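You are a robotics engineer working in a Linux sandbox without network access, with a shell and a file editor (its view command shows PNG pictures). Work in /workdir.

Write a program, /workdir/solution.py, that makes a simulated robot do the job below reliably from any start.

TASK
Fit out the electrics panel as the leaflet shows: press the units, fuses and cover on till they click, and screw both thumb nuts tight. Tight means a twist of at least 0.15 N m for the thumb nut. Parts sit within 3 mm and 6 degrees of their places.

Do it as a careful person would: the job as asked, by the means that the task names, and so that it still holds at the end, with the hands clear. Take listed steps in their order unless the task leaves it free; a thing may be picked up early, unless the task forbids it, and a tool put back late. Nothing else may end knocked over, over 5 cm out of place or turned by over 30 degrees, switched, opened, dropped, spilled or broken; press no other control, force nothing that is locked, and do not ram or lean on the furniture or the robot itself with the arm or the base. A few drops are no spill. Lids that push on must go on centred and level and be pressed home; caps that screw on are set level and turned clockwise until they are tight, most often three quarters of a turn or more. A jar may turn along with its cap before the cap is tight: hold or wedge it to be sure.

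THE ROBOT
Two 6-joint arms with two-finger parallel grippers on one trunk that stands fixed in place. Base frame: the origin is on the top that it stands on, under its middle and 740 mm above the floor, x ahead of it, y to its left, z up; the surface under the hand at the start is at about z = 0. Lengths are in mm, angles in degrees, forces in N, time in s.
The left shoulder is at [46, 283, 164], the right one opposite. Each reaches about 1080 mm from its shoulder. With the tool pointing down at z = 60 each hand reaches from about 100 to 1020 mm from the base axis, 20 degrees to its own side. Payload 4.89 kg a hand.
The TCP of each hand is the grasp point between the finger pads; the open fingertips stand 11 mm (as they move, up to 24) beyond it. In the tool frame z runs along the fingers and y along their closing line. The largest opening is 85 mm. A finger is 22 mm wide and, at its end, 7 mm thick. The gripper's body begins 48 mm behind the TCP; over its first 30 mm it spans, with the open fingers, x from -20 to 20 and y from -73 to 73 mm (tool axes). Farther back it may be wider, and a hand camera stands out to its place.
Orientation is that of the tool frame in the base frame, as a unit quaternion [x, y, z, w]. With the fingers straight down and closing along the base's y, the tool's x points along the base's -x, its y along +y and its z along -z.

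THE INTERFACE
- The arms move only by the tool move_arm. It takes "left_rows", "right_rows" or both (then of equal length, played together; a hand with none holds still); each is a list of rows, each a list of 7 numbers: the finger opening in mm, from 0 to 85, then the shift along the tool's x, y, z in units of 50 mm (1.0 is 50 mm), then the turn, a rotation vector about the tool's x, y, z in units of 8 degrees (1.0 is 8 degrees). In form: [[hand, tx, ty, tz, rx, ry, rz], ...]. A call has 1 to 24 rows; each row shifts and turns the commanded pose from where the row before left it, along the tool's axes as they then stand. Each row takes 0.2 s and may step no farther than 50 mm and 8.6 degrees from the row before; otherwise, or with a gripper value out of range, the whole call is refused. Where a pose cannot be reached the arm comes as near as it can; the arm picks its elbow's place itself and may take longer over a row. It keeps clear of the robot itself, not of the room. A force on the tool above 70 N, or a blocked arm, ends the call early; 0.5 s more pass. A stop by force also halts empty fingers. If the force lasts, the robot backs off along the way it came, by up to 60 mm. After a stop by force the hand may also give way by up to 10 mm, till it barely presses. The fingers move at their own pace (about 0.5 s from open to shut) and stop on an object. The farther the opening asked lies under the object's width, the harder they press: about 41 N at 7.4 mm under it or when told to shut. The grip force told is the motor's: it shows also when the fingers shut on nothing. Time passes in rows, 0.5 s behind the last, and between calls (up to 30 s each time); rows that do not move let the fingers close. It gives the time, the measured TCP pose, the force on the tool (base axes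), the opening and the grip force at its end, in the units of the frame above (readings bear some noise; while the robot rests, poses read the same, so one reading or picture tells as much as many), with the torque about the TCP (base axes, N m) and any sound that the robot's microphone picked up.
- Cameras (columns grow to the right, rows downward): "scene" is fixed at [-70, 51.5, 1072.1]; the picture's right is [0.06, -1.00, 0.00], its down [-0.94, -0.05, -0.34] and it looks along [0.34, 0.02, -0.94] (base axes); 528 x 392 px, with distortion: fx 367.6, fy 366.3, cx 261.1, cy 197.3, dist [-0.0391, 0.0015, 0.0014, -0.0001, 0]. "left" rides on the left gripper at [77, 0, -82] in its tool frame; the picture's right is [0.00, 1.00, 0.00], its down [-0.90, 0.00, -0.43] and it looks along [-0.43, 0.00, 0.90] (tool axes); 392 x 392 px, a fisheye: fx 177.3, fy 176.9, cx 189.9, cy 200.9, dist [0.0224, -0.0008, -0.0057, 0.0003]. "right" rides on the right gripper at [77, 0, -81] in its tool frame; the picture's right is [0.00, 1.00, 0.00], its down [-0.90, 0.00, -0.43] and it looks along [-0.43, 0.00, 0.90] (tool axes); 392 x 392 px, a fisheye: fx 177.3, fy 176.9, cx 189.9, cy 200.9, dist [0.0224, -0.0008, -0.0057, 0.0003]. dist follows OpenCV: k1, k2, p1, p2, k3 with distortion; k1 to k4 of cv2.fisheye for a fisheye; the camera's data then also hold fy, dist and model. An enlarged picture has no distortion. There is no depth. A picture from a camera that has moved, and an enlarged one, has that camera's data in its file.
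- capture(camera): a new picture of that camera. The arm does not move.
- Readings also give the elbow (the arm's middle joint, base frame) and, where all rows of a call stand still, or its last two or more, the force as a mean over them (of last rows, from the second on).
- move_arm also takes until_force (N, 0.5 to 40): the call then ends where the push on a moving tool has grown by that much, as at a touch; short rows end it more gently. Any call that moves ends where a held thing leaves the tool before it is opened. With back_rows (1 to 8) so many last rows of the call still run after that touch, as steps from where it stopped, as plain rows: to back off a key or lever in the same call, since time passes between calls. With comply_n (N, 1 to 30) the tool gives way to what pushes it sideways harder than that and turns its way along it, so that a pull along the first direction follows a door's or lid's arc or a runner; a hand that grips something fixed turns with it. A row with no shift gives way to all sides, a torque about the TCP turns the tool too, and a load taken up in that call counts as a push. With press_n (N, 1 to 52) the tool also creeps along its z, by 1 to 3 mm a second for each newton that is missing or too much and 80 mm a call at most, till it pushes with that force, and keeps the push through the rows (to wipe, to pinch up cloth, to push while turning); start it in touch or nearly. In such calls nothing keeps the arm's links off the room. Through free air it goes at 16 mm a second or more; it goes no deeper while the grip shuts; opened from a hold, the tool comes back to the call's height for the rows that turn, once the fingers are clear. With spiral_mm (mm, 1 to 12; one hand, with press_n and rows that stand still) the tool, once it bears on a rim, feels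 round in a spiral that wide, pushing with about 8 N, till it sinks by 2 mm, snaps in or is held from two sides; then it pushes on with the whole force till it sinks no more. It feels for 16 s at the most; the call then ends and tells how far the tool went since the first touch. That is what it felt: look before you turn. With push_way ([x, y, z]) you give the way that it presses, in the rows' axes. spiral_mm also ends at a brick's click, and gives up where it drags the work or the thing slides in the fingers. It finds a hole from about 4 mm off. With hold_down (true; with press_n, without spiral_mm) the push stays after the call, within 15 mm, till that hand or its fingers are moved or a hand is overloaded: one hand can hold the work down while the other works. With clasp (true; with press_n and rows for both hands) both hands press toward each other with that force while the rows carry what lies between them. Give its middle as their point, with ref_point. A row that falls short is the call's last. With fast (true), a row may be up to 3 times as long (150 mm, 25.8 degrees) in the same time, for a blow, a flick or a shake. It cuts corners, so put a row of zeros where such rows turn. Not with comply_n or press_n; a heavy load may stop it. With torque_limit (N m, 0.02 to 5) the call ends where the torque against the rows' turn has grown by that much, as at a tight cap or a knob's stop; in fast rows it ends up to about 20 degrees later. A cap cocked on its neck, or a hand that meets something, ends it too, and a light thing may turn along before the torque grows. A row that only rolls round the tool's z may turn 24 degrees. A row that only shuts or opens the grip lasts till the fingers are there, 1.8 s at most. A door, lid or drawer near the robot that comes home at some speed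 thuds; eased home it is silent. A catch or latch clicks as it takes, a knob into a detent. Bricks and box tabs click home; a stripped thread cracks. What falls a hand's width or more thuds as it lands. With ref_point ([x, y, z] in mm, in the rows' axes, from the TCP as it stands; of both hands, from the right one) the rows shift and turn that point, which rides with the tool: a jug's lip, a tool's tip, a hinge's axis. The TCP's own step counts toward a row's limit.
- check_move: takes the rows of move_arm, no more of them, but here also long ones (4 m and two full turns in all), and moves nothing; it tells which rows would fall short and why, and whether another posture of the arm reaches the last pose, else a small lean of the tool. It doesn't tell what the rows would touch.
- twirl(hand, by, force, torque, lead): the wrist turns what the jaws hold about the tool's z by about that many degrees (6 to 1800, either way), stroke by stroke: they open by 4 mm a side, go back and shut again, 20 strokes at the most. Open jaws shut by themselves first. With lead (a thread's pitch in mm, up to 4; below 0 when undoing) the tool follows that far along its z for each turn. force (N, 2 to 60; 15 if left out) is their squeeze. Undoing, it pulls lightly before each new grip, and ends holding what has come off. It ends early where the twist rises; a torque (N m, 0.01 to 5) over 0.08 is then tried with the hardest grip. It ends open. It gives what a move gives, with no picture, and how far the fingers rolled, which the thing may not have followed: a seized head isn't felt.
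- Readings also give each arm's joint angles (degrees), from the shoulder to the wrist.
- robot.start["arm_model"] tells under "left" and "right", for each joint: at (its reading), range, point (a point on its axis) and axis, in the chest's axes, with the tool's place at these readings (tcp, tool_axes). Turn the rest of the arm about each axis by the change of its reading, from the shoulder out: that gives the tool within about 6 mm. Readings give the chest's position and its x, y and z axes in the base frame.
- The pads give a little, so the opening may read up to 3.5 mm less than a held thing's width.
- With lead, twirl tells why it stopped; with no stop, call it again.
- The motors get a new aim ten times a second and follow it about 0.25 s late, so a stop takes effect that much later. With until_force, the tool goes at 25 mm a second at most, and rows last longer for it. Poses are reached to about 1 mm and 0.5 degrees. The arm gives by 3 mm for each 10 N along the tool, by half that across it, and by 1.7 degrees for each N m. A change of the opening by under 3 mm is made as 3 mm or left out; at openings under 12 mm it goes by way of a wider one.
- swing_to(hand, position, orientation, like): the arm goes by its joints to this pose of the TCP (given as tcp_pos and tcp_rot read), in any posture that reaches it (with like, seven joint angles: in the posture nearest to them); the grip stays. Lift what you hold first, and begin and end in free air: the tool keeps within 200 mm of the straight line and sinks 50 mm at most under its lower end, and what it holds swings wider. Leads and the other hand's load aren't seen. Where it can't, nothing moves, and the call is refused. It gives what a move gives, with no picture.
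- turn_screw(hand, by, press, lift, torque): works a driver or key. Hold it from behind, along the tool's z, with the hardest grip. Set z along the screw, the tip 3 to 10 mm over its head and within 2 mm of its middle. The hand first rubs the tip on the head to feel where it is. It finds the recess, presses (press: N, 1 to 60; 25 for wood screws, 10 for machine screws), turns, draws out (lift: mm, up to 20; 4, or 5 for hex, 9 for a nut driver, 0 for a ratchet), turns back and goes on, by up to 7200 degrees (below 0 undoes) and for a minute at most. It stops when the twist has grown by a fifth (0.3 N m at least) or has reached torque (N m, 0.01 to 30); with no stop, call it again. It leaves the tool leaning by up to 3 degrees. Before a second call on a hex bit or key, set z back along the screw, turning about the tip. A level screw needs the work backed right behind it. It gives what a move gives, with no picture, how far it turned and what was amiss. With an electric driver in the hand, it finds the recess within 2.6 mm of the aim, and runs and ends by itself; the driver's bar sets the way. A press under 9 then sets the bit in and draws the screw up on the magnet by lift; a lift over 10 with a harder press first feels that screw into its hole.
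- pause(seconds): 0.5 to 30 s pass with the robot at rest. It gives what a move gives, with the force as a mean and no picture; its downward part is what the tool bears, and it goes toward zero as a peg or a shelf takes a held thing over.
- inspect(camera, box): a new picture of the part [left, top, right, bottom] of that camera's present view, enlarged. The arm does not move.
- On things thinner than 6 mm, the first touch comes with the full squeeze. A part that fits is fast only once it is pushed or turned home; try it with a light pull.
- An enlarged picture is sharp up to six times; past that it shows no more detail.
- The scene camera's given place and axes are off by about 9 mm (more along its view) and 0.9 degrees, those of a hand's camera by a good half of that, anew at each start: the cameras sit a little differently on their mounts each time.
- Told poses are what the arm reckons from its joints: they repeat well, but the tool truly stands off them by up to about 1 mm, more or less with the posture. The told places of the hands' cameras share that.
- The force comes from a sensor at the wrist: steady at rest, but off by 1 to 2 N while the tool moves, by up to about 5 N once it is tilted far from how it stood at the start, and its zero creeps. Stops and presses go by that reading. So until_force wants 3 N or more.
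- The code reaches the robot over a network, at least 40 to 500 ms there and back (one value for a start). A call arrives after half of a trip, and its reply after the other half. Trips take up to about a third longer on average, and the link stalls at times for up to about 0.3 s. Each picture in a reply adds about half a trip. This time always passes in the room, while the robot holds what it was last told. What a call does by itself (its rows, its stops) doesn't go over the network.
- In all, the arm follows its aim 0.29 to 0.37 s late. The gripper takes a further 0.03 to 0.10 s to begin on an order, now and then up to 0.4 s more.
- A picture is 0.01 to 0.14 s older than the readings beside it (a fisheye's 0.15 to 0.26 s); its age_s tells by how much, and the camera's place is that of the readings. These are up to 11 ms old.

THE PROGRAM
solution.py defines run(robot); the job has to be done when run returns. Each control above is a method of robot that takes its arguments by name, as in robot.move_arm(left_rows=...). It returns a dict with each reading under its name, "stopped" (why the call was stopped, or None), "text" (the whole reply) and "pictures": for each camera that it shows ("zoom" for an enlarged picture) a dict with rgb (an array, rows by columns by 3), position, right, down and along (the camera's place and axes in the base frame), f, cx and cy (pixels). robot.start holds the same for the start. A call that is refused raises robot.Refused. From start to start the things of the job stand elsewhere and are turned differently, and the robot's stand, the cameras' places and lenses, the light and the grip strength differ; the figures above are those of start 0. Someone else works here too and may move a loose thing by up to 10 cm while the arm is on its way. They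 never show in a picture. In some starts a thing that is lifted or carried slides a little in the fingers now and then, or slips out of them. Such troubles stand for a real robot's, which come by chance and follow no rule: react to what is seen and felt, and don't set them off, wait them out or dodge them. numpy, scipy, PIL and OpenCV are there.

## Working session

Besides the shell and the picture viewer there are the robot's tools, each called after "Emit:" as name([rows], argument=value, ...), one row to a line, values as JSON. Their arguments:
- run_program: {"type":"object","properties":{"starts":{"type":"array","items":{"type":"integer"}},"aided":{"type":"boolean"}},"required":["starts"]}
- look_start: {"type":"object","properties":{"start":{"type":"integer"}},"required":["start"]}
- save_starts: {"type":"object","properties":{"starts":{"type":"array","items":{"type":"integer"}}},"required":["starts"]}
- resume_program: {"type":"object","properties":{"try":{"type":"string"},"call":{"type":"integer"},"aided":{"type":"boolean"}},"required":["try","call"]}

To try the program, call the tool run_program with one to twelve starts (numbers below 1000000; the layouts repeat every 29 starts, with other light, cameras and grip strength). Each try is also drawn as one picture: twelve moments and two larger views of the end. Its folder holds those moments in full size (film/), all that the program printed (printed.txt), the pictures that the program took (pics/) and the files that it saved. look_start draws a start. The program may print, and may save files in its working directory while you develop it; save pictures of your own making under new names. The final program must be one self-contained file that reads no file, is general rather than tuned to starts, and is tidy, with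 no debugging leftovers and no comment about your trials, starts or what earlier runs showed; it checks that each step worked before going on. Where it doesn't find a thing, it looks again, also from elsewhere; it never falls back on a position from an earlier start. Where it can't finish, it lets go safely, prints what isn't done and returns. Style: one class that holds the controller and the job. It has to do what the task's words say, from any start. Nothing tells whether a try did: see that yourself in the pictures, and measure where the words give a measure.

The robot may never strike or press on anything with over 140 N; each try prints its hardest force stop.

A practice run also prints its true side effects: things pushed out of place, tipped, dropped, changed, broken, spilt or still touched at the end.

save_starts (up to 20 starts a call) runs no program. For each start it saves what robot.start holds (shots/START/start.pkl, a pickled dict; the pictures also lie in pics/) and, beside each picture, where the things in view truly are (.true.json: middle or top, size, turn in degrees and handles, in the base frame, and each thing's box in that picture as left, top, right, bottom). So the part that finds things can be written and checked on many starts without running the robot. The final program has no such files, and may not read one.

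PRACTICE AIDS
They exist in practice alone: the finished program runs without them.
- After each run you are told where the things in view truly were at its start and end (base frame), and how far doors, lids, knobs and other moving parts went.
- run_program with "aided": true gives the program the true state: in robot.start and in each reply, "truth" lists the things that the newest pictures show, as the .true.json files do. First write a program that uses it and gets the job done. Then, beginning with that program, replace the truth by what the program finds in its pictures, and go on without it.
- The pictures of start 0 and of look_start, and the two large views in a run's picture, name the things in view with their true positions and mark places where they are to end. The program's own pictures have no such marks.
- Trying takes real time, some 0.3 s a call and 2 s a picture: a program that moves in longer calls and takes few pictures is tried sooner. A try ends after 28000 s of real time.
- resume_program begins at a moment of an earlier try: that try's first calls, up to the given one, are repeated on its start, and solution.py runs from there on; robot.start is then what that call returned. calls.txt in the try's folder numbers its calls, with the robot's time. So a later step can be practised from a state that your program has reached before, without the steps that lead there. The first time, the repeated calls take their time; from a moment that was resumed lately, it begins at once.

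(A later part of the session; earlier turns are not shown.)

```bash
cd /workdir/dev; cat src/o_hold.py
```

```text
    # ------------------------------------------------------------------------
    # Taking parts
    # ------------------------------------------------------------------------

    def examine(self, part):
        """Looks at a part and its neighbours from close by and from several sides, to find just how they lie."""
        point = part.pose[:3, 3]
        doubts = misses_at(part, point)
        group = [other for other in self.neighbours(part, 25) if not other.examined] + [part]
        for hand in self.hands_for(point)[::-1 if doubts == 2 else 1]:
            rounds = [[self.look(hand, one.pose[:3, 3], 1.15 * one.radius + 16) for one in group]
                      for _ in self.tour(hand, point, part.radius, part)]
            if len(rounds) > 1:
                break
        part.examined = False
        for one, views in zip(group, zip(*rounds)):
            T, quality = None, 0.0
            for spread in (6, 12, 8):
                if quality < 0.8:
                    found = self.search(one, views, one.pose[:3, 3], spread, fine=True)
                    T, quality = max((T, quality), found, key=lambda fit: fit[1])
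            self.note_exam(one, views, T, quality)
            if quality > (0.45 if doubts and one is part else 0.6):
                one.pose, one.examined = self.tidied(one, T, views), True
        if not part.examined:
            part.misses.append(point)
            self.lose(part, point)
            raise RuntimeError("it was not made out from close by")
        return hand

    def tidied(self, part, T, views):
        """Settles what outlines do not tell: a nut's boss may point up or down, the bar is alike on both sides,
        and an upright flasher hides its plug."""
        if part.name == "thumb nut" and abs(T[2, 2]) > 0.7:
            flipped, upright = sorted([T, T @ pose(4 * Z, turn(X * 180))], key=lambda way: way[2, 2])
            return flipped if fit_edges(NUT_BOSS, flipped, views, (1, 0.7, 0.6, 0.5), 0.3, (0.4,) * 6)[1] > 0.22 else upright
        if part.name == "clamp bar" and T[2, 2] < 0:
            return T @ pose(rotation=turn(Y * 180))
        if part.name == "flasher" and T[2, 2] > 0.9:
            return frame(T[:3, 3], T[:3, 2], part.pose[:3, 0])
        return T

    def neighbours(self, part, gap):
        """The other loose parts that may lie within the gap of this one, the nearest first."""
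        def apart(other):
            return separation(part.shape.solids, part.pose[None], placed(other.shape.solids, other.pose))[0]

        loose = [other for other in self.parts if other is not part and other.pose is not None and not other.fitted]
        return sorted([other for other in loose if apart(other) < gap], key=apart)

    def lose(self, part, point):
        """Forgets where the part is, but for the point that it was last at."""
        if part.hand:
            self.held[part.hand] = None
        part.pose, part.hand, part.last_at = None, None, np.array([*point[:2], 15.0])

    def hands_for(self, point):
        """Both hands, first the one that is better placed to work at the point."""
        reaches = {hand: np.linalg.norm(point[:2] - ARM_BASE[:2] * [1, SIDE[hand]]) for hand in HANDS}
        return sorted(HANDS, key=lambda hand: reaches[hand] + 1000 * (reaches[hand] < 270))

    def arm_worth(self, hand, poses, solids, other=None):
        """How well the arm takes the tool to all these poses: less near joint ends and near things."""
        joints = [solve_arm(hand, T) for T in poses]
        if any(q is None for q in joints) or np.ptp(joints, axis=0).max() > 70:
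            return -np.inf
        room = self.room(hand, joints, NO_BALLS, solids, other).min()
        spare = np.minimum(joints - JOINT_RANGE[:, 0], JOINT_RANGE[:, 1] - joints).min()
        return -np.inf if room < 8 or spare < 3 else min(room, 30) / 30 + min(spare, 25) / 50 - 1.5

    def finger_room(self, part, hold, tools):
        """The gaps between the fingers, as they let go at these poses on the panel, and all that is fitted before the part."""
        earlier = itertools.takewhile(lambda other: other is not part, self.parts)
        solids = PANEL.solids + BOARD[:2] + [s for other in earlier for s in placed(other.shape.solids, other.seat)]
        return separation(fingers(hold.width + RELEASE, hold.width), tools, solids)

    def limit_bites(self, part):
        """Works out how deep the fingers may take the part from above and still have room at its place."""
        bites = np.arange(2, 34, 0.5)
        for hold in part.holds:
            grasps = np.array([frame(Z * (part.shape.size[2] / 2 - bite + tip_reach(hold.width)), -Z, np.cross(hold.axis, -Z))
                               for bite in bites])
            free = np.array([self.finger_room(part, hold, part.seat @ turned @ grasps) for turned in part.turns[:4]]) > 0.3
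            free = free.all(0) if part.name == "thumb nut" else free.any(0)
            hold.deepest = bites[np.argmin(np.r_[free, False]) - 1] - 1.5 if free[0] else 0

    def seatings(self, part, hand, hold, grasp, slack=0.0):
        """Yields the part's poses on the panel at which the hand can seat it when held like this, with their worths."""
        if can_fit_by(part, hold, grasp[None], slack)[0]:
            seats = part.seat @ np.array(part.turns)
            solids = self.obstacles(but=part, near=(apply(self.panel[hand], part.seat[:3, 3]), 400))
            for seat, gap in zip(seats, self.finger_room(part, hold, seats @ grasp)):
                T = self.panel[hand] @ seat @ grasp
                worth = self.arm_worth(hand, [T, moved(T, 60 * Z)], solids) if gap > 0.2 - slack / 2 else -np.inf
                if worth > -np.inf:
                    yield worth + min(gap, 3) / 4, seat

    def best_seating(self, part):
        """How the held part is best set on the panel; None if it cannot be."""
        options = self.seatings(part, part.hand, part.hold, inverse(part.in_hand), slack=3.0)
        return max(options, key=lambda option: option[0], default=(0, None))[1]

    def floors(self, solids, below=np.inf):
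        """The mat and the board as far as their tops are below a height, and the other solids."""
        flat = [s.colour in ("mat", "wood") and np.ptp(s.corners[..., 0]) > 200 and s.corners[..., 2].max() < below for s in solids]
        return list(itertools.compress(solids, flat)), list(itertools.compress(solids, np.logical_not(flat)))

    def floors_under(self, part, solids):
        """The floors that the part rests on, set to the height at which it was seen to, and the other solids."""
        floors, others = self.floors(solids, apply(part.pose, part.shape.hull)[:, 2].min() + 5)
        gap = separation(part.shape.solids, part.pose[None], floors)[0]
        return placed(floors, pose(Z * gap * (abs(gap) < 3))), others

    def open_for(self, part, hold, grasps, floors, others):
        """For each grasp: the best opening to come with, what the room for it is worth, and the gap to the floor."""
        tools, openings = part.pose @ grasps, [w for w in hold.width + np.array([14, 9, 6]) if w <= 85]
        above = np.array([separation(fingers(w, hold.width), tools, floors) for w in openings])
        beside = np.array([np.minimum(separation(fingers(w, hold.width), tools, others) + 0.5,
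                                      separation(gripper(w), grasps, part.shape.solids)) for w in openings]) * (above > 0.4)
        best = beside.max(0)
        return np.array(openings)[beside.argmax(0)], np.where(best > 1.5, 0.6 * np.log(best.clip(1, 6) / 6), -np.inf), above[-1]

    def grasps_on(self, part, floors, others):
        """Yields grasps by the part's faces: those that it can be fitted by at once, and those to pass it on from."""
        down = -part.pose[2, :3]
        for hold in holds_of(part, unit(np.cross(Z, down) + 1e-6 * X), 6):
            if abs(hold.axis @ down) > (0.7 if hold.breadth else 0.45):
                continue
            steepest = unit(down - hold.axis * (hold.axis @ down))
            square = max([Z, -Z, np.cross(Z, hold.axis), np.cross(hold.axis, Z)], key=lambda way: way @ down)
            leans = [turn(hold.axis * angle) @ steepest for angle in (0, 12, -12, 25, -25)]
            for way in [square] + [way for way in leans if angle_between(way, square) > 7]:
                if angle_between(way, down) > 50:
                    continue
                g = grasps_of(part, hold, way, centred=angle_between(way, -Z) < 1 and not hold.breadth)
                worth = g.worth - angle_between(way, down) / 60 - min(angle_between(way, square), 30) / 40
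                keep = np.flatnonzero(separation(gripper(hold.width), part.pose @ g.tools, floors) > 0.4)
                keep = keep[np.argsort(-worth[keep] - can_fit_by(part, hold, g.tools[keep]))[:70]]
                if not len(keep):
                    continue
                openings, room, above = self.open_for(part, hold, g.tools[keep], floors, others)
                worth = worth[keep] + room - self.random.uniform(0, 0.4 * part.snags)
                onward = np.maximum(onward_worth(part, hold, g.tools[keep]), -3) - 1
                at_once = np.where(can_fit_by(part, hold, g.tools[keep]), worth, -np.inf)
                for direct, total in ((True, at_once), (False, worth + onward)):
                    for i in np.argsort(-total)[:4]:
                        yield Record(worth=total[i], hold=hold, grasp=g.tools[keep[i]], opening=openings[i], above=above[i], direct=direct)

    def plan_pick(self, part, hands):
        """Yields the grasps that a hand can come to, the best first."""
        solids, around = self.obstacles(but=part), self.obstacles(but=part, near=(part.pose[:3, 3], 220))
        floors, others = self.floors_under(part, around)
        close = [s for s in others if gaps(part.pose[:3, 3], [s]) < part.radius + 90]
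        options = [Record(**{**vars(g), "worth": g.worth - 0.3 * rank, "hand": hand, "grasp": g.grasp @ flip})
                   for g in self.grasps_on(part, floors, close) if g.worth > -np.inf
                   for rank, hand in enumerate(hands) for flip in (np.eye(4), HALF_TURN)]
        checked = []
        for option in sorted(options, key=lambda option: -option.worth):
            while checked and max(c.worth for c in checked) > option.worth:
                checked.sort(key=lambda c: c.worth)
                yield checked.pop()
            T = part.pose @ option.grasp
            line = np.array([backed(T, distance) for distance in (0, 25, 50, 90, 130)])
            option.worth += self.arm_worth(option.hand, [*line[::2], moved(T, 20 * Z)], solids)
            if option.worth > -np.inf:
                whole = gripper(option.opening)
                option.guard = separation(whole, line, GUARDED).min()
                spare = min(separation(whole[-3:], line, around).min() - 6, option.guard, separation(whole, line[1:], others).min() - 2)
                if spare > 0 and (not option.direct or any(self.seatings(part, option.hand, option.hold, option.grasp))):
                    option.worth -= max(8 - spare, 0) / 12
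                    checked.append(option)
        yield from sorted(checked, key=lambda c: -c.worth)

    def ways_to_pick(self, part, hands):
        """The best few grasps. Poor ones are among them only when other things have failed."""
        return itertools.islice(itertools.takewhile(lambda plan: plan.worth > -7 - part.snags / 2, self.plan_pick(part, hands)), 20)

    def would_free(self, part, other, T):
        """Whether the part could be picked up if the other one, or it itself, lay at T or (for None) were gone."""
        place, other.pose = other.pose, T
        freed = any(self.ways_to_pick(part, HANDS))
        other.pose = place
        return freed

    def in_reach(self, hand, T):
        """Asks the robot whether its own guard lets the tool go straight on to T."""
        step = inverse(self.aim[hand]) @ T
        row = np.r_[self.jaws[hand], step[:3, 3] / 50, turn_of(step) / 8].tolist()
        return "fall short" not in self.robot.check_move(**{hand + "_rows": [row]})["text"]

    def pick(self, part, seen_by, may_clear=True):
        """Picks the part up. If there is no way to, it picks up a neighbour that is in the way or drags the part."""
        barred, tries = -np.inf, 0
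        for plan in self.ways_to_pick(part, [seen_by, OTHER[seen_by]]):
            if plan.guard < barred + 1.5 or tries > 7:
                continue
            hand, T, tries = plan.hand, part.pose @ plan.grasp, tries + 1
            rise = 22 + tip_reach(plan.hold.width) - apply(inverse(plan.grasp), part.shape.hull)[:, 2].min()
            self.make_room(hand, T[:3, 3])
            line = [backed(T, distance) for distance in np.linspace(rise, max(rise, 130), 4)]
            joints = [solve_arm(hand, T) for T in line]
            if any(q is None for q in joints):
                continue
            outside = line[np.argmax(self.room(hand, joints, hand_balls(plan.opening), self.obstacles(but=part)).clip(None, 12))]
            try:
                self.go(hand, outside, plan.opening)
            except RuntimeError:
                self.trouble()
                continue
            if self.in_reach(hand, T):
                return self.take(part, plan, line[0], outside)
            barred = min(plan.guard, 12)
        part.snags += 1
        if part.name == "battery" and abs(part.pose[2, 0]) > 0.8 and (plan := self.plan_raising(part)):
            return self.raise_up(part, plan)
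        for other in self.neighbours(part, 60) if may_clear and part.snags % 3 else ():
            if self.would_free(part, other, None):
                return self.pick(other, self.examine(other), may_clear=False)
        return self.drag(part, self.plan_drag(part))

    def take(self, part, plan, over, outside):
        """Goes from outside to just over the part, corrects the aim by a picture, grasps the part and lifts it out."""
        hand = plan.hand
        self.say("plan", hand, plan.direct, round(plan.worth, 2), plan.hold.width, plan.grasp[:3, 3], over[:3, 2] * 10, round(plan.guard))
        self.slide(hand, over, step=25, exact=1.9)
        view = self.look(hand, part.pose[:3, 3], 1.1 * part.radius + 10)
        view.screens += self.screens(part, part.pose[:3, 3])
        found, borne = self.refit(part.shape, part.pose, view, 1.4, (2, 2, 0.1, 0.2, 0.2, 1))
        self.note('pre', part, view, found, borne)
        if borne < 0.35 or np.linalg.norm(difference(found, part.pose)[:3]) > 4:
            self.slide(hand, outside, step=25)
            raise RuntimeError("it is no longer where it was")
        T = found @ plan.grasp
        self.slide(hand, backed(T, np.linalg.norm((over - part.pose @ plan.grasp)[:3, 3]) - 18), exact=1.9)
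        part.pose = found
        try:
            self.close_on(hand, part, plan.hold, T, plan.opening, 3.0 if plan.above < 2.5 else 0.0)
            part.picks, part.passes, part.snags = part.picks + 1, 0, 0
< truncated lines 240-270 >
...ravel(), (150, 200, 250), [0])
        distances = [gaps(centre, [s]) - part.radius for s in around]
        for bearing, length, angle in itertools.chain(short, long):
            shift = length * turn(Z * bearing) @ X
            shares = np.linspace(0, 1, max(length // 6, abs(angle) // 4) + 2)
            motions = np.array([pose(centre + share * shift, turn(Z * share * angle)) @ pose(-centre) for share in shares])
            close = [s for s, distance in zip(around, distances) if distance < length + 5]
            room = separation(part.shape.solids, pose(Z) @ motions @ start, close)
            grounds = heights(centre + shares[2:, None] * shift, floors)
            if room.min() > min(room[0] - 0.5, 0) and room[-1] > 0 and np.ptp(grounds) < 1 and self.in_work_area((centre + shift)[None])[0]:
                worth = self.spot_worth(part, np.r_[(centre + shift)[:2], grounds[-1]], around)
                options.append((worth - length / 100 - abs(angle) / 90 + self.random.normal(0, 0.5), motions))
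        return [motions for _, motions in sorted(options, key=lambda option: -option[0])]

    def plan_drag(self, part):
        """A hand, its pose on the part, and motions that take the part to where it can be picked up, or toward there."""
        centre, solids, shut = part.pose[:3, 3], self.obstacles(but=part), gripper(0)
        around = sum(self.floors_under(part, self.obstacles(but=part, near=(centre, 450))), [])
        slides, stances = self.slides(part, part.pose, around), self.stances(part, around)
        ends = [motions[-1] @ part.pose for motions in slides]
        farthest = sorted(ends, key=lambda T: -np.linalg.norm(T[:3, 3] - centre))[:4]
        onward = (motions[-1] @ T for T in farthest for motions in self.slides(part, T, around)[:25])
        goals = list(itertools.islice((T for T in itertools.chain(ends[:200], onward) if self.would_free(part, part, T)), 6))
        left = [min((np.linalg.norm(difference(goal, T) * [1, 1, 1, 0.4, 0.4, 0.4]) for goal in goals), default=0) for T in ends]
        for motions in (slides[i] for i in np.argsort(np.round(left), kind="stable") if len(stances)):
            fit = stances
            for motion in motions[::-2]:
                fit = fit[(separation(shut, motion @ fit, GUARDED) > 1) & (separation(shut, motion @ fit, around) > 1.5)]
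            for T, hand in itertools.product(fit[:12], self.hands_for(centre)):
                over = np.array([backed(moved(motion @ T, 12 * Z), back) for motion in motions[[0, -1]] for back in (0, 25, 50, 100)])
                if (self.arm_worth(hand, [*over[1::2], T, *(motions[::-2] @ T)], solids) > -np.inf
                        and separation(shut, over, GUARDED + around).min() > 1):
                    return Record(hand=hand, tool=T, motions=motions)
        raise RuntimeError("no way was found to grasp it")

    def drag(self, part, plan):
        """Presses lightly on the part with the shut fingertips and draws it along."""
        hand, T, start = plan.hand, plan.tool, part.pose
        self.say("drag", hand, T[:3, 3], T[:3, 2] * 10, difference(plan.motions[-1] @ start, start))
        self.make_room(hand, T[:3, 3])
        self.go(hand, backed(moved(T, 12 * Z), 100), 0)
        self.slide(hand, backed(moved(T, 12 * Z), 10), step=25, exact=1.9)
        self.slide(hand, moved(T, 8 * Z), exact=1.9)
        self.lose(part, start[:3, 3])
        if self.feel(hand, moved(T, -6 * Z), 3, 1):
            touch, heavy = self.aim[hand], part.name == "battery"
            pressing = moved(touch, -(2.2 + 3 * heavy) * Z)
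            self.slide(hand, pressing)
            self.follow(hand, list(plan.motions @ pressing), until_force=13 + 5 * heavy)
            part.pose, part.examined = self.tool(hand) @ inverse(touch) @ start, False
        self.tell(hand, plan.motions[-1] @ T, "dragged")
        self.slide(hand, moved(self.tool(hand), 12 * Z), step=6)
        self.slide(hand, backed(self.aim[hand], 100), step=20)

    def plan_raising(self, battery):
        """A hand, its grasp on a terminal of the battery that lies on its side, and motions that tip it onto its foot."""
        centre, out = battery.pose[:3, 3], battery.pose[:3, 2]
        solids, axis = self.obstacles(but=battery), unit(np.cross(out, Z))
        others = self.floors_under(battery, self.obstacles(but=battery, near=(centre, 400)))[1]
        pivot = apply(battery.pose, battery.shape.size / 2 * [-np.sign(battery.pose[2, 0]), 0, -1])
        best, shares = (-np.inf, None), np.linspace(0, 1, 25)
        for terminal, side, lag, slide in itertools.product(battery.shape.solids[2:], (1, -1), (0, 15, 30), (-25, 0, 25, 50)):
            point = apply(battery.pose, terminal.corners.mean((0, 1)))
            T = backed(frame(point + 8 * out - 3 * Z, turn(axis * -8) @ -Z, side * out), tip_reach(13))
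            tilts = np.array([pose(pivot + share * (slide * out + Z), turn(axis * 80 * share)) @ pose(-pivot) for share in shares])
            motions = tilts @ np.array([pose(point, turn(axis * -lag * share)) @ pose(-point) for share in shares])
            standing = pose(pivot + slide * out + Z, turn(axis * 90)) @ pose(-pivot) @ battery.pose
            tools = np.array([moved(T, 80 * Z), *(motions[::4] @ T), moved(motions[-1] @ T, 40 * Z)])
            room = min(separation(battery.shape.solids, np.array([standing, *(tilts[4::4] @ battery.pose)]), others).min(),
                       separation(gripper(30), tools, others + GUARDED).min(), 20)
            for hand in HANDS if room > 2 else ():
                reach = min(self.arm_worth(hand, pair, solids) for pair in zip(tools, tools[1:]))
                worth = reach + room / 10 - lag / 30 - abs(slide) / 50 + self.random.normal(0, 0.1 * battery.snags)
                if worth > best[0]:
                    best = (worth, Record(hand=hand, tool=T, motions=motions))
        return best[1]

    def raise_up(self, battery, plan):
        """On its side the battery is too wide for the fingers, so it is stood up by a terminal."""
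        hand, T, out = plan.hand, plan.tool, battery.pose[:3, 2]
        self.say("raise", hand, T[:3, 3], T[:3, 2] * 10, T[:3, 0] * 10, difference(plan.motions[-1] @ battery.pose, battery.pose))
        self.make_room(hand, T[:3, 3])
        self.go(hand, moved(T, 6 * out + 80 * Z), 28)
        self.slide(hand, moved(T, 6 * out + 50 * Z), step=20, exact=1.9)
        self.feel(hand, moved(T, 6 * out), 4, 3)
        self.feel(hand, moved(self.aim[hand], -10 * out), 3, 1)
        self.tell(hand, T, "at terminal")
        self.lose(battery, battery.pose[:3, 3])
        if self.grip(hand, 0) > 8:
            self.tell(hand, T, "gripped")
            self.follow(hand, list(plan.motions @ self.aim[hand]), until_force=25)
            self.tell(hand, plan.motions[-1] @ T, "raised")
        self.grip(hand, 30)
        self.slide(hand, moved(self.tool(hand), 40 * Z), step=10)

    def close_on(self, hand, part, hold, T, opening, beyond):
        """Feels its way on to T, or a little beyond till it touches, and shuts the fingers on the part."""
        start, advance = self.aim[hand], tip_reach(hold.width) - tip_reach(opening)
        touched = self.feel(hand, backed(T, 3), step=5)
        if not touched:
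            touched = self.feel(hand, backed(T, -beyond - (beyond > 0) * advance), step=1)
        self.tell(hand, T, "close_on")
        if touched:
            self.slide(hand, backed(self.tool(hand), advance + 0.5))
        if (T[:3, 3] - self.tool(hand)[:3, 3]) @ T[:3, 2] > 3.5:
            self.slide(hand, start)
            raise RuntimeError("the fingers met something on the way")
        if not hold.width - 4 < self.grip(hand, hold.width - 12) < hold.width + 1.5:
            self.grip(hand, opening)
            self.slide(hand, start)
            raise RuntimeError("the fingers did not shut on it")
        in_hand = inverse(self.tool(hand)) @ part.pose
        if part.hand:
            self.held[part.hand] = None
        part.hand, part.hold, part.in_hand, self.held[hand] = hand, hold, self.between_pads(hold, in_hand), part

    def between_pads(self, hold, in_hand):
        """A part's pose in the tool frame once the pads have centred it and turned its faces to them."""
        R = in_hand[:3, :3]
        axis = R @ hold.axis if hold.breadth else unit(Y - R[:, 2] * R[1, 2])
        swing = unit(np.cross(axis, Y * np.sign(axis[1]))) * angle_between(axis, Y * np.sign(axis[1]))
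        return pose(in_hand[:3, 3] * [1, 0, 1], turn(swing) @ R)

    def is_held(self, part):
        return self.opening(part.hand) > max(self.jaws[part.hand] + 1.5, part.hold.width - 10)

    def measure_held(self, part):
        """Finds from the hand's own camera how the part sits between the pads."""
        hand = part.hand
        if not self.is_held(part):
            raise RuntimeError("it has slipped out of the fingers")
        self.rest(hand)
        view = self.look(hand, (self.tool(hand) @ part.in_hand)[:3, 3], min(1.1 * part.radius + 8, 75))
        T, borne = self.refit(part.shape, view.tool @ part.in_hand, view, 1.2, (1, 0.5, 1, 0.5, 2, 0.5))
        if borne < 0.5:
            slips = itertools.product((-9, -4.5, 0, 4.5, 9), [0], (-4, 0, 4, 8, 12), [0], (-24, -12, 0, 12, 24), [0])
            fits = [fit_edges(part.shape, view.tool @ nudged(part.in_hand, np.array(slip)), [view], (2.5, 1.7, 1.2, 1, 0.7, 0.6),
                              0.05, (3, 0.5, 3, 0.5, 8, 0.5), view.tool[:3, :3]) for slip in slips]
            T, borne = max([(T, borne), *((slid, share - 0.08) for slid, share in fits)], key=lambda fit: fit[1])
        self.note("held", part, view, T, borne)
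        if borne > 0.35:
            part.in_hand = inverse(view.tool) @ T

    def measure_plug(self, part):
        """The round flasher hides its plug from the hand that holds it, so it is shown to the other hand's camera."""
        hand, other, side = part.hand, OTHER[part.hand], SIDE[part.hand]
        point, bottom = np.array([290, 60 * side, 310]), apply(part.in_hand, -Z * (part.shape.size[2] - PLUG_LENGTH) / 2)
        way, toward_eye = (turn(Z * -135 * side) @ turn(Y * -rise) @ X for rise in (20, 65))
        self.park(other)
        views = []
        for roll in (-50, 0, 50):
            self.go(hand, frame(point, way, turn(way * roll) @ Z) @ pose(-bottom), exact=1.9)
            if not views:
                self.go(other, self.camera_at(other, point + 150 * toward_eye, -30 * side), 85, exact=1.9)
            view = self.look(other, apply(self.tool(hand), bottom / 1.5), 36)
            view.camera, view.screens = inverse(self.tool(hand)) @ view.camera, gripper(self.opening(hand))
            views.append(view)
        self.park(other)
        can = placed(part.shape.solids[:2], np.eye(4))
        T, _ = fit_edges(shape(can), part.in_hand, views, (2.5, 2, 1.5, 1, 0.8), 0.3, (2, 2, 2, 1, 1, 1))
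        for view in views:
            view.screens = view.screens + placed(can, T)
        fits = [fit_edges(shape(part.shape.solids[2:], step=1), T @ pose(rotation=turn(Z * angle)), views, (1.2, 1, 0.8, 0.6, 0.5),
                          0.2, (0.2, 0.2, 0.2, 0.1, 0.1, 8)) for angle in range(0, 180, 10)]
        T, borne = max(fits, key=lambda fit: fit[1])
        self.note_plug(part, views, T, fits)
        if borne > 0.35:
            part.in_hand = frame(part.in_hand[:3, 3], part.in_hand[:3, 2], T[:3, 0])

    def plan_handover(self, part, least):
        """The other hand's grasp, and the part's pose at which both arms reach it well."""
        giver, taker, held_by = part.hand, OTHER[part.hand], inverse(part.in_hand)
        options = []
        for g in top_grasps(part, part.hold.axis):
            worth = g.worth + handover_worth(room_beside(part.hold, held_by[None], g)[0])
            for i in np.argsort(-worth)[:3]:
                for grasp in (g.tools[i], g.tools[i] @ HALF_TURN):
                    if worth[i] > least and any(self.seatings(part, taker, g.hold, grasp)):
                        options.append((worth[i], g.hold, grasp))
        for hold in holds_of(part, part.hold.axis, 2) if not options else ():
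            for way in (Z, np.cross(Z, hold.axis), np.cross(hold.axis, Z)):
                g = grasps_of(part, hold, way)
                worth = g.worth + handover_worth(room_beside(part.hold, held_by[None], g)[0]) + onward_worth(part, hold, g.tools)
                options += [(worth.max(), hold, g.tools[worth.argmax()] @ flip) for flip in (np.eye(4), HALF_TURN)]
        solids, best = self.obstacles(), (-np.inf,)
        for worth, hold, grasp in sorted(options, key=lambda option: -option[0])[:6]:
            if worth <= max(best[0], least - 1.5) or separation(gripper(hold.width + 12), (part.in_hand @ grasp)[None], gripper(part.hold.width)[-4:])[0] < 10:
                continue
            ways = {giver: held_by[:3, 2], taker: grasp[:3, 2]}
            across = unit(ways["right"] - ways["left"])
            for _ in range(120):
                down = ways["right"] + ways["left"] + self.random.normal(0, 0.35, 3)
                R = turn(self.random.normal(0, 14, 3)) @ frame((0, 0, 0), Y, -Z)[:3, :3] @ frame((0, 0, 0), across, down)[:3, :3].T
                P = pose(self.random.uniform((190, -130, 130), (380, 130, 290)), R)
                A, B = P @ held_by, P @ grasp
                total = worth + self.arm_worth(giver, [A, backed(A, 50)], solids) - P[2, 3] / 400
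                if total > best[0]:
                    total += self.arm_worth(taker, [B, backed(B, 60)], solids, solve_arm(giver, A))
                    if total > best[0] and min(separation(gripper(60), np.array([A, B]), solids)) > 25:
                        best = (total, hold, grasp, P)
        return best[1:]

    def hand_over(self, part, hold, grasp, P):
        giver, taker = part.hand, OTHER[part.hand]
        part.passes += 1
        if self.joints(taker)[0] < 100:
            self.park(taker)
        self.go(giver, P @ inverse(part.in_hand), exact=1.9)
        self.measure_held(part)
        part.pose, width = self.tool(giver) @ part.in_hand, part.hold.width
        opening, T = min(hold.width + 12, 85), part.pose @ grasp
        rise = 22 + tip_reach(hold.width) - apply(inverse(grasp), part.shape.hull)[:, 2].min()
        self.go(taker, backed(T, rise), opening, exact=1.9)
        view = self.look(taker, part.pose[:3, 3], 1.1 * part.radius + 14)
        view.screens += placed(gripper(self.opening(giver)), self.tool(giver))
        found, borne = self.refit(part.shape, part.pose, view, 1.5, (1, 1, 1, 0.3, 0.3, 0.3))
        self.note("taker", part, view, found, borne)
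        if borne > 0.35:
            part.pose = found
        T = part.pose @ grasp
        self.slide(taker, backed(T, rise - 16), exact=1.9)
        self.close_on(taker, part, hold, T, opening, 2.5 if part.name.endswith("fuse") else 0.0)
        self.grip(giver, width + 14)
        self.slide(giver, backed(self.aim[giver], 50), step=20)
        self.measure_held(part)
```

```bash
cd /workdir/dev; cat src/d_things.py; cat src/f_grasp.py
```

```text
# ----------------------------------------------------------------------------
# The things of the job. The panel's frame lies on the table under its middle,
# x toward the leaflet. A part's frame has z up and x across as it is fitted.
# ----------------------------------------------------------------------------

BOARD_TOP, PANEL_TOP, SOCKET_TOP, BLOCK_TOP, TRAY_TOP, STUD_TOP = 12.0, 32.0, 44.0, 46.0, 54.0, 140.0
SOCKETS = {"ignition unit": ((58, -85), (14.2, 30.2)), "regulator": ((4, -85), (16.2, 20.2)),
           "flasher": ((-52, -105), (11.2, 16.2)), "relay": ((-52, -40), (20.2, 20.2))}
SLOTS = {"red": (-48, 108), "blue": (-48, 84), "yellow": (-48, 60), "green": (-48, 36)}
BLOCK, TRAY = (-48, 72), (50, 55)
HOLDERS = {"ignition unit": (75, -225), "regulator": (75, -320), "flasher": (-20, -320), "relay": (-20, -225)}
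BAR_REST, HOLDER_TOP = (-15, 262), 22.0
STUDS = [(50, 126), (50, -16)]
PLUG_LENGTH, BLADE_LENGTH = 9.0, 7.0
RUN_DOWN = 1560.0  # takes a nut from the thread's start to just over the bar; one that bears alone would tip the bar up
TIGHT = 0.25  # N m

PANEL = shape(
    [box("light", np.add(hole, 10.2), (PANEL_TOP, SOCKET_TOP), at) for at, hole in SOCKETS.values()]
    + [box("light", (28, 98.2), (37.5, BLOCK_TOP), BLOCK), box("light", (38, 108), (PANEL_TOP, 37.5), BLOCK),
       box("dark", (54.2, 121.2), (PANEL_TOP, TRAY_TOP), TRAY)]
    + [drum("light", 6.2, (PANEL_TOP + 12, STUD_TOP), at, sides=16) for at in STUDS],
    [mark(hole, SOCKET_TOP, at, colour="dark") for at, hole in SOCKETS.values()]
    + [mark((47.8, 114.8), TRAY_TOP, TRAY, colour="dark")]
    + [mark((14.8, 2.2), BLOCK_TOP, at, colour="dark") for at in SLOTS.values()]
    + [mark((11.5, 17.5), PANEL_TOP, (-76, at[1]), colour=colour) for colour, at in SLOTS.items()]
    + [mark((9.6, 9.6), 33.7, (x, y), 12, colour="light") for x in (80, -80) for y in (130, -130)], patch=4)
BOARD = ([box("red", (190, 290), (BOARD_TOP, PANEL_TOP - 1)), box("dark", (182, 282), (BOARD_TOP, PANEL_TOP)), box("wood", (310, 740), (0, BOARD_TOP), (-20, 0)),
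          box("wood", (32, 160), (BOARD_TOP, 20), (-140, 262))]
         + [box(colour, (13, 19), (BOARD_TOP, PANEL_TOP + 0.1), (-76, at[1])) for colour, at in SLOTS.items()]
         + [box("wood", (40, 8), (BOARD_TOP, HOLDER_TOP), np.add(BAR_REST, (0, y))) for y in (40, -40)]
         + [box("wood", np.add(SOCKETS[name][1], 14), (BOARD_TOP, HOLDER_TOP), at) for name, at in HOLDERS.items()])
PLATE = shape([box("dark", (178, 278), (PANEL_TOP - 1, PANEL_TOP))], patch=14)
LEAFLET = [solid("light", [(0, 384, 420), (263, 2, 420)], (191, 0))]
LEAFLET_FOOT = shape(placed([box("light", (14, 420), (-3, 0), (7, 0))], pose(Z * 2, turn(Y * -54))), patch=12)
BASKET = shape([solid("orange", [(0, 280, 210), (85, 300, 230)], chamfer=11), box("blue", (190, 150), (0, 120))], patch=16)


def plug(name):
    size = np.subtract(SOCKETS[name][1], 0.2)
    return solid("dark", [(0, *(size - 2)), (2, *size), (PLUG_LENGTH + 0.5, *size)])


def fuse(colour):
    return ([box(colour, (19, 4.7), (BLADE_LENGTH, 17.5)), box(colour, (18.8, 6), (17, 19.3))]
            + [box("light", (5.4, 0.6), (0, BLADE_LENGTH + 0.5), (x, 0)) for x in (4.6, -4.6)])


SHAPES = {
    "ignition unit": shape([box("blue", (24.2, 62.1), (9, 51), rounding=3.2), plug("ignition unit")],
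                           [mark((17, 55), 51, colour="dark")], 2.5, 5, True),
    "regulator": shape([box("light", (26, 46), (9, 33)), plug("regulator")]
                       + [box("light", (26, 2.2), (32.5, 43), (0, 6.25 * (i - 3.5))) for i in range(8)], (), 2.5, 5.3, True),
    "flasher": shape([solid("orange", [(14, 30, 30), (40, 30, 30), (43, 25.8, 25.8)], sides=20),
                      drum("dark", 29.9, (9, 14)), plug("flasher")], (), 2.3, 5, True),
    "relay": shape([box("dark", (28, 28), (9, 37), rounding=2), plug("relay")], (), 2, 3.5, True),
    **{colour + " fuse": shape(fuse(colour), [mark((1.6, 1.6), 19.3, (x, 0), colour="light") for x in (5.5, -5.5)], 1.2, 2.2, True) for colour in SLOTS},
    "cover": shape([box("dark", (35, 105), (0, 25.7))], [mark((28.6, 98.6), 0, facing=-1, colour="dark")], 3.5, 6, True),
    "battery": shape([box("light", (46, 113), (0, 72.9)), box("blue", (46, 113), (72, 85), rounding=1),
                      box("red", (10, 13), (84, 91), (-16.5, 47)), box("dark", (10, 13), (84, 91), (-16.5, -47))],
                     (), 4, 9, True),
    "clamp bar": shape([box("light", (18.2, 164), (0, 8))],
                       [mark((6.5, 6.5), z, (0, y), 12, way, "dark") for y in (71, -71) for z, way in ((8, 1), (0, -1))], 4, 5, True),
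    "thumb nut": shape([drum("dark", 23, (4, 14), sides=16), drum("dark", 13.5, (0, 4.5), sides=16)],
                       [mark((6.6, 6.6), z, sides=12, facing=way, colour="dark") for z, way in ((14, 1), (0, -1))], 1.7, 3.5, True),
}
NUT_BOSS = shape(SHAPES["thumb nut"].solids[1:], step=1.2)


def new_parts():
    """The parts in the leaflet's order. Each has the spot of the panel that its underside goes to, the heights at
    which it enters and sits, in how many turned positions it fits, and the pairs of faces that it can be held by."""
    def part(name, spot, mouth, height, turns, *holds):
        model = SHAPES[name]
        middles = np.linspace(-1, 1, int(model.size.max() / np.sort(model.size)[1] + 0.8) + 2)[1:-1]
        long = np.eye(3)[model.size.argmax()] * model.size.max() / 2
        balls = middles[:, None] * long * 1.3
        radius = np.linalg.norm(model.hull[:, None] - balls, axis=2).min(1).max()
        homes = {**{key: (*at, HOLDER_TOP - PLUG_LENGTH) for key, at in HOLDERS.items()}, "clamp bar": (*BAR_REST, HOLDER_TOP)}
        home = pose(homes[name] + Z * model.size[2] / 2) if name in homes else None
        return Record(name=name, shape=model, home=home, radius=np.linalg.norm(model.hull, axis=1).max(), holds=holds,
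                      balls=np.c_[balls, np.full(len(balls), radius)], pose=None, hand=None, in_hand=None, entered=False, fitted=False, tight=False,
                      examined=False, last_at=None, misses=[], picks=0, passes=0, snags=0, clicks=name not in ("battery", "clamp bar", "thumb nut"),
                      seat=pose((*spot, height + model.size[2] / 2)), depth=mouth - height,
                      turns=[pose(rotation=turn(Z * a)) for a in range(0, 360, 360 // turns)])

    def hold(bearing, width, breadth, low, high):
        return Record(axis=turn(Z * bearing) @ X, width=width, breadth=breadth, low=low, high=high, deepest=np.inf)

    plugged, spots = (SOCKET_TOP, SOCKET_TOP - PLUG_LENGTH), {name: spot for name, (spot, _) in SOCKETS.items()}
    return [part("ignition unit", spots["ignition unit"], *plugged, 2, hold(0, 24, 56, 12, 49), hold(90, 62, 18, 12, 49)),
            part("regulator", spots["regulator"], *plugged, 2, hold(0, 26, 46, 9, 43), hold(90, 46, 26, 9, 43)),
            part("flasher", spots["flasher"], *plugged, 2, hold(0, 30, 0, 9, 40)),
            part("relay", spots["relay"], *plugged, 4, hold(0, 28, 24, 11, 35), hold(90, 28, 24, 11, 35)),
            *[part(colour + " fuse", spot, BLOCK_TOP, BLOCK_TOP - BLADE_LENGTH, 2, hold(90, 6, 19, 7, 19.3), hold(0, 19, 4.7, 7, 19.3))
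              for colour, spot in SLOTS.items()],
            part("cover", BLOCK, BLOCK_TOP, 37.5, 2, hold(0, 35, 105, 0, 25.5)),
            part("battery", TRAY, TRAY_TOP, PANEL_TOP, 1, hold(0, 46, 113, 0, 85)),
            part("clamp bar", TRAY, STUD_TOP, PANEL_TOP + 85, 2, hold(0, 18, 164, 0, 8)),
            *[part("thumb nut", spot, STUD_TOP, PANEL_TOP + 93, 12, hold(0, 23, 0, 4, 14)) for spot in STUDS]]


def misses_at(part, point):
    """How often the part was looked for in vain at the point."""
    return sum(np.linalg.norm(point - miss) < part.radius + 5 for miss in part.misses)


def distinct(part, poses):
    """Leaves out the poses that are much like an earlier one."""
    kept, turns = [], np.array(part.turns)
    for T in poses:
        if all(np.linalg.norm(turn_of(inverse(other) @ T @ turns), axis=1).min() > 14 for other in kept):
            kept.append(T)
    return kept


PANEL_SPOTS = [(0, -80, 40), (-10, 72, 40)]
STATIONS = [("left", (450, 100)), ("left", (450, 330)), ("left", (320, 260)), ("right", (450, -170)),
            ("right", (450, -400)), ("right", (320, -330)), ("right", (200, -100)), ("right", (210, 170))]


# ----------------------------------------------------------------------------
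# Ways to hold a part. A grasp is the tool's pose in the part's frame.
# ----------------------------------------------------------------------------

HALF_TURN = pose(rotation=turn(Z * 180))
RELEASE = 6.0  # how much wider than a part the fingers open to let go of it


def face_of(part, hold):
    """A grid over the face that a pad may press on, in the plane through the part's middle."""
    up = hold.low + (np.arange(16) + 0.5) / 16 * (hold.high - hold.low) - part.shape.size[2] / 2
    across = ((np.arange(21) + 0.5) / 21 - 0.5) * (hold.breadth or 8)
    return up[:, None, None] * Z + across[:, None] * np.cross(Z, hold.axis)


def firmness(part, hold, tools):
    """How well these grasps hold: more for a large patch under the pads, less for one beside the part's middle."""
    inside = np.einsum("nij,abj->nabi", np.linalg.inv(tools)[:, :3], np.insert(face_of(part, hold), 3, 1, axis=2))
    aside = inside[..., 0]
    under = (np.abs(aside) < 11) & (inside[..., 2] < tip_reach(hold.width))
    if not hold.breadth:
        under &= under.all(2, keepdims=True)
    area = under.mean((1, 2)) * (hold.high - hold.low) * (hold.breadth or 8)
    lever = np.sum(aside * under, (1, 2)) / (under.sum((1, 2)) + 1e-9) + np.einsum("ni,ni->n", tools[:, :3, 0], tools[:, :3, 3])
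    return np.where(area > 14, 0.5 * np.log(area.clip(1, 400) / 400) - np.abs(lever) / 25, -np.inf)


def grasps_of(part, hold, way, centred=False):
    """Grasps by a pair of faces with the fingers along the way, at all depths and places that hold."""
    R = frame((0, 0, 0), way, np.cross(hold.axis, way))[:3, :3]
    aside, _, along = (face_of(part, hold).reshape(-1, 3) @ R).T
    bites = [bite for bite in np.geomspace(3.5, 28, 14) if bite < np.ptp(along) + 6]
    places = [0] if centred else aside.mean() + np.linspace(-1, 1, 15) * min(np.ptp(aside) / 2 + 8, 35)
    tools = np.array([pose(R @ (s, 0, along.min() + bite - tip_reach(hold.width)), R) for bite in bites for s in places])
    worth = firmness(part, hold, tools) - 0.5 * np.maximum(5 - np.repeat(bites, len(places)), 0)
    return Record(hold=hold, tools=tools[worth > -np.inf], worth=worth[worth > -np.inf])


def can_fit_by(part, hold, grasps, slack=0.0):
    """Which grasps come from above, near the part's middle, and no deeper than its place allows."""
    nut, tips = part.name == "thumb nut", grasps[:, :3, 3] + grasps[:, :3, 2] * tip_reach(hold.width)
    lean, off = angle_between(grasps[:, :3, 2], -Z), np.linalg.norm((tips - 5 * grasps[:, :3, 2])[:, :2], axis=1)
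    bite = part.shape.size[2] / 2 - tips[:, 2] + 8 * np.sin(np.radians(lean))
    return (lean < (6 if nut else 20)) & (off < (1.5 if nut else 8) + slack / 2) & (bite < hold.deepest + slack)


def holds_of(part, axis, count):
    """The part's pairs of faces; of a round one, that many from this axis on."""
    if part.holds[0].breadth:
        return part.holds
    return [Record(**{**vars(part.holds[0]), "axis": turn(Z * 180 * i / count) @ axis}) for i in range(count)]


def top_grasps(part, axis):
    """The grasps from above by which a part can be fitted."""
    groups = [grasps_of(part, hold, -Z, centred=True) for hold in holds_of(part, axis, 2)]
    return [Record(hold=g.hold, tools=g.tools[fine], worth=g.worth[fine])
            for g in groups for fine in [can_fit_by(part, g.hold, g.tools)] if fine.any()]


def room_beside(hold, tools, other):
    """The gaps between fingers that hold a part at each of the tools and those that come for it by the other grasps."""
    mine, theirs = gripper(hold.width)[:4], fingers(other.hold.width + 10, other.hold.width)[:4]
    poses = np.linalg.inv(tools)[:, None] @ other.tools
    crossing = angle_between(poses[..., :3, 2], Z) < 55
    return np.where(crossing, -np.inf, separation(theirs, poses.reshape(-1, 4, 4), mine).reshape(crossing.shape))


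def handover_worth(gap):
    return np.where(gap > 0.6, 0.35 * np.log(gap.clip(0.1, 4) / 4), -np.inf)


def onward_worth(part, hold, tools):
    """How well the other hand could take the part from above out of each of these grasps."""
    return np.max([(other.worth + handover_worth(room_beside(hold, tools, other))).max(1) for other in top_grasps(part, hold.axis)], 0)
```

```bash
cd /workdir/dev; sed -n 238,272p src/o_hold.py; cat src/p_fit.py
```

```text
            self.close_on(hand, part, plan.hold, T, plan.opening, 3.0 if plan.above < 2.5 else 0.0)
            part.picks, part.passes, part.snags = part.picks + 1, 0, 0
            self.slide(hand, moved(self.aim[hand], 12 * Z), step=6)
        finally:
            self.slide(hand, moved(outside, 12 * Z), step=20)
        self.measure_held(part)

    def spot_worth(self, part, point, solids):
        """How well a part could be picked up from the spot: more for room round it, and away from the arms' bases."""
        walls = [s for s in solids if s.corners[..., 2].max() > point[2] + 1]
        bases = np.linalg.norm(point[:2] - ARM_BASE[:2] * [[1, 1], [1, -1]], axis=1).min()
        return 1.5 * np.log(np.clip(gaps(point + 3 * Z, walls) - part.radius + 10, 1, 80)) + min(bases, 330) / 100 + min(bases, 210) / 15

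    def stances(self, part, solids):
        """Poses at which the shut fingertips rest on the part, flat or with one edge. The roomy and upright ones come first."""
        body, shut, count = placed(part.shape.solids, part.pose), gripper(0), 3000
        leans = self.random.choice([0, 0, 14, -14, 24, -24, 33, -33, 40, -40], count)
        under, astray = self.random.uniform(-6, 6, (count, 2)), self.random.uniform(-1, 1, (count, 2)) * part.radius / 3
        tools = np.array([pointing_down((0, 0, 0), self.random.uniform(0, 360)) @ pose(rotation=turn(X * lean)) for lean in leans])
        tips = np.c_[under[:, 0], np.where(leans, -6.6 * np.sign(tools[:, 2, 1]), under[:, 1]), np.full(count, tip_reach(0))]
        tools[:, :3, 3] = body[0].corners.mean((0, 1)) + np.c_[astray, np.zeros(count)] - np.einsum("nij,nj->ni", tools[:, :3, :3], tips)
        for _ in range(5):
            tools[:, 2, 3] -= separation(shut[:2], tools, body).clip(None, 0)
        room = np.minimum(separation(shut, tools, GUARDED) - 1, separation(shut, tools, solids) - 1.5)
        worth = room.clip(None, 8) / 8 - np.abs(leans) / 30 - np.abs(under[:, 0]) / 10 - np.linalg.norm(astray, axis=1) / 4
        return np.array([tools[i] for i in np.argsort(-worth) if room[i] > 0][:120])

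    def slides(self, part, start, around):
        """Free ways for the part to slide and turn on its ground, each as a series of motions. Those to roomy spots come first."""
        centre, floors, options = start[:3, 3], self.floors(around)[0], []
        bearings = np.arange(0, 360, 20)
        short = itertools.product(bearings + self.random.uniform(0, 20), (9, 20, 36, 60, 95), (0, 22, -22, 45, -45, 68, -68, 90))
        long = itertools.product(turn_of(self.panel["left"])[2] + np.add.outer([0, 90, 180, 270], [-3, 0, 3]).ravel(), (150, 200, 250), [0])
        distances = [gaps(centre, [s]) - part.radius for s in around]
        for bearing, length, angle in itertools.chain(short, long):

    # ------------------------------------------------------------------------
    # Fitting parts
    # ------------------------------------------------------------------------

    def bring(self, part):
        """Brings the held part just over its place. Returns the pose at which it will sit."""
        hand, panel, seat = part.hand, self.panel[part.hand], self.best_seating(part)
        if seat is None:
            raise RuntimeError("it cannot be fitted as it is held")
        self.make_room(hand, (panel @ seat)[:3, 3])
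        T = panel @ seat @ inverse(part.in_hand)
        over = part.depth + 6
        self.go(hand, moved(T, Z * (over + (110 if part.name == "battery" else 30))))
        self.slide(hand, moved(T, Z * over), step=15, exact=1.9)
        self.measure_held(part)
        return self.measure_panel(part, seat) @ seat

    def measure_panel(self, part, seat):
        """Finds the panel afresh from the picture of the place under the held part."""
        hand, panel = part.hand, self.panel[part.hand]
        view = self.look(hand, apply(panel, seat[:3, 3] + Z * (part.depth - part.shape.size[2] / 2)), 60)
        view.screens += placed(part.shape.solids, view.tool @ part.in_hand)
        view.screens += [s for other in self.parts if other.fitted for s in placed(other.shape.solids, other.pose)]
        T, borne = fit_edges(PANEL, panel, [view], (2.5, 2, 1.5, 1, 0.8, 0.6), 0.05, (1, 1, 0.7, 0.2, 0.2, 0.3))
        self.note_panel(view, seat, T, borne)
        return T if borne > 0.35 else panel

    def align(self, part, goal):
        """Shifts the hand till the underside of the held part is just where it is at the goal."""
        hand, foot = part.hand, -Z * part.shape.size[2] / 2
        for attempt in range(6):
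            miss = apply(goal, foot) - apply(self.tool(hand) @ part.in_hand, foot)
            self.say("miss", miss)
            if np.linalg.norm(miss * [1, 1, 0.3]) < 0.3 + 0.07 * attempt:
                return
            self.follow(hand, [moved(self.aim[hand], miss * (0.8 if attempt else 1))])

    def press(self, hand, force, spiral=None):
        """Presses straight down, feeling round for a hole if a spiral is given."""
        options = {"spiral_mm": spiral} if spiral else {}
        self.follow(hand, [self.aim[hand]] * (2 if spiral else 12), press_n=force, push_way=(-self.aim[hand][2, :3]).tolist(), **options)

    def insert(self, part):
        """Puts the held part in its place and makes it fast."""
        hand, seat = part.hand, self.bring(part)
        T, over = seat @ inverse(part.in_hand), Z * (part.depth + 2.5)
        self.slide(hand, moved(T, over))
        self.align(part, moved(seat, over))
        start, self.clicked = self.aim[hand], False

        def sunk():
            return part.depth - (self.tool(hand)[2, 3] - T[2, 3])

        self.feel(hand, moved(start, -over - 2 * Z), 4, 1)
        self.tell(hand, T, "felt")
        if part.clicks or sunk() < part.depth - 2:
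            self.press(hand, 30 if part.clicks else 10, spiral=3 + 2 * (part.snags > 0))
            self.tell(hand, T, "pressed")
        if part.clicks and not self.clicked and sunk() > 3:
            self.press(hand, 45)
            self.tell(hand, T, "pressed hard")
        entered = self.clicked if part.clicks else sunk() > (6 if part.name == "thumb nut" else part.depth - 6)
        if not entered:
            self.slide(hand, self.tool(hand))
            stuck = self.feel(hand, moved(self.aim[hand], 5 * Z), 8, 1)
            self.tell(hand, T, "pulled")
            if not stuck or not part.clicks:
                self.slide(hand, moved(self.aim[hand], over + 10 * Z), step=5)
                raise RuntimeError("it did not go in")
        part.entered = True
        if part.name == "thumb nut":
            part.worked_from, seat = (hand, pose(self.tool(hand)[:3, 3] * [1, 1, 0] + T[2, 3] * Z, T[:3, :3])), moved(seat, Z)
            self.screw(hand, RUN_DOWN)
        self.let_go(part)
        if part.clicks and not self.clicked:
            self.press_home(hand, part, seat)
        if not (self.clicked and part.clicks or self.sits(hand, part, seat)):
            raise RuntimeError("it does not sit right")
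        part.pose, part.fitted = seat, True

    def screw(self, hand, angle):
        """Turns the nut between the fingers clockwise by the angle, or till it is tight. Tells whether it is."""
        for _ in range(5):
            reading = self.call("twirl", hand=hand, by=min(angle, 1800), torque=TIGHT, lead=1.0)
            self.tell(hand, self.aim[hand], "twirl")
            self.take_aim(hand)
            angle -= abs(reading["fingers rolled"])
            if reading["stopped"] or angle < 60:
                break
        return "twist" in str(reading["stopped"])

    def tighten(self, nut):
        """Goes back to a nut that was run down its stud, and screws it tight."""
        hand, T = nut.worked_from
        nut.tight = False
        self.make_room(hand, T[:3, 3])
        self.go(hand, moved(T, 45 * Z), nut.holds[0].width + 14)
        self.slide(hand, moved(T, 16 * Z), step=15, exact=1.9)
        self.feel(hand, moved(T, 0.5 * Z), 6, 3)
        self.tell(hand, T, "at nut")
        nut.tight = self.screw(hand, 3000)
        self.tell(hand, T, "tightened")
        self.grip(hand, nut.holds[0].width + 14)
        self.slide(hand, moved(self.aim[hand], 40 * Z), step=15)
        if not (nut.tight and self.sits(hand, nut, nut.pose)):
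            nut.tight = False
            raise RuntimeError("the nut did not get tight")

    def press_home(self, hand, part, seat):
        """Presses with the shut fingertips on a part that stands in its place."""
        self.grip(hand, 0)
        T = pose(seat[:3, 3] + Z * (part.shape.size[2] / 2 + tip_reach(0)), self.aim[hand][:3, :3])
        self.slide(hand, moved(T, Z * (part.depth + 4)), exact=1.9)
        self.feel(hand, moved(T, -2 * Z), 4, 1)
        self.press(hand, 45)
        self.tell(hand, T, "pressed home")
        self.slide(hand, moved(self.aim[hand], 45 * Z), step=15)
        self.grip(hand, 60)

    def sits(self, hand, part, seat):
        """Whether the picture from the hand above it shows the part at its seat."""
        self.rest(hand)
        view = self.look(hand, seat[:3, 3], min(1.1 * part.radius + 10, 90))
        view.screens += [s for other in self.parts if other.fitted and other is not part for s in placed(other.shape.solids, other.pose)]
        T, borne = self.refit(part.shape, seat, view, 1.4, (1, 1, 2, 0.5, 0.5, 1))
        part.pose = seat
        self.note("sits", part, view, T, borne)
        return borne > 0.3 and np.linalg.norm(difference(T, seat)[:3] * [1, 1, 0.55]) < 2.6

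    def is_home(self, part, hand):
        """Whether the part, as the hand has just examined it, sits in its place; a nut may be higher on its stud."""
        misses = np.array([difference(part.pose, self.panel[hand] @ part.seat @ turned) for turned in part.turns])
        if part.name == "thumb nut":
            return np.linalg.norm(misses[0, :2]) < 2.5 and abs(misses[0, 2]) < 9
        return np.linalg.norm(misses[0, :3]) < 2.6 and (part.name == "flasher" or np.linalg.norm(misses[:, 3:], axis=1).min() < 5)

    def let_go(self, part):
        hand = part.hand
        part.pose, part.examined = self.tool(hand) @ part.in_hand, False
        rise = 14 + tip_reach(0) - apply(part.in_hand, part.shape.hull)[:, 2].min()
        self.grip(hand, part.hold.width + RELEASE + 0.5)
        part.hand = self.held[hand] = None
        self.slide(hand, backed(self.tool(hand), rise), step=15)

    def put_down(self, part):
        """Lays the held part on a free spot, where it can be taken afresh."""
        hand, grasp, solids = part.hand, inverse(part.in_hand), self.obstacles()
        faces = [Z, -Z, *(way for hold in holds_of(part, part.hold.axis, 2) for way in (hold.axis, -hold.axis))]
        under = max(faces, key=lambda way: way @ grasp[:3, 2])
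        under = under if angle_between(under, grasp[:3, 2]) < 45 else grasp[:3, 2]
        level = frame((0, 0, 0), under, np.roll(under, 1) + 0.1)
        floors, others = self.floors(solids)
        best = (-np.inf, None)
        for _ in range(400):
            place = apply(self.panel[hand], self.random.uniform((-230, -330, 0), (130, 330, 0)))
            ring = heights(place + np.c_[outline(8) * (part.radius + 22), np.zeros(8)], floors)
            worth = self.spot_worth(part, place + Z * ring[0], solids) - np.ptp(ring)
            if worth > best[0]:
                P = pointing_down(place, self.random.uniform(0, 360)) @ inverse(level)
                P = moved(P, Z * (ring[0] - apply(P, part.shape.hull)[:, 2].min()))
                worth += self.arm_worth(hand, [P @ grasp, moved(P @ grasp, 60 * Z)], solids)
                if worth > best[0] and separation(gripper(part.hold.width + 10), (P @ grasp)[None], others)[0] > 8:
                    best = (worth, P @ grasp)
        if best[1] is None:
            raise RuntimeError("there is no room to put it down")
        T = best[1]
        self.make_room(hand, T[:3, 3])
        self.go(hand, moved(T, 45 * Z))
        self.slide(hand, moved(T, 18 * Z), step=15)
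        self.feel(hand, moved(T, -4 * Z), 4, 1.5)
        self.let_go(part)
```

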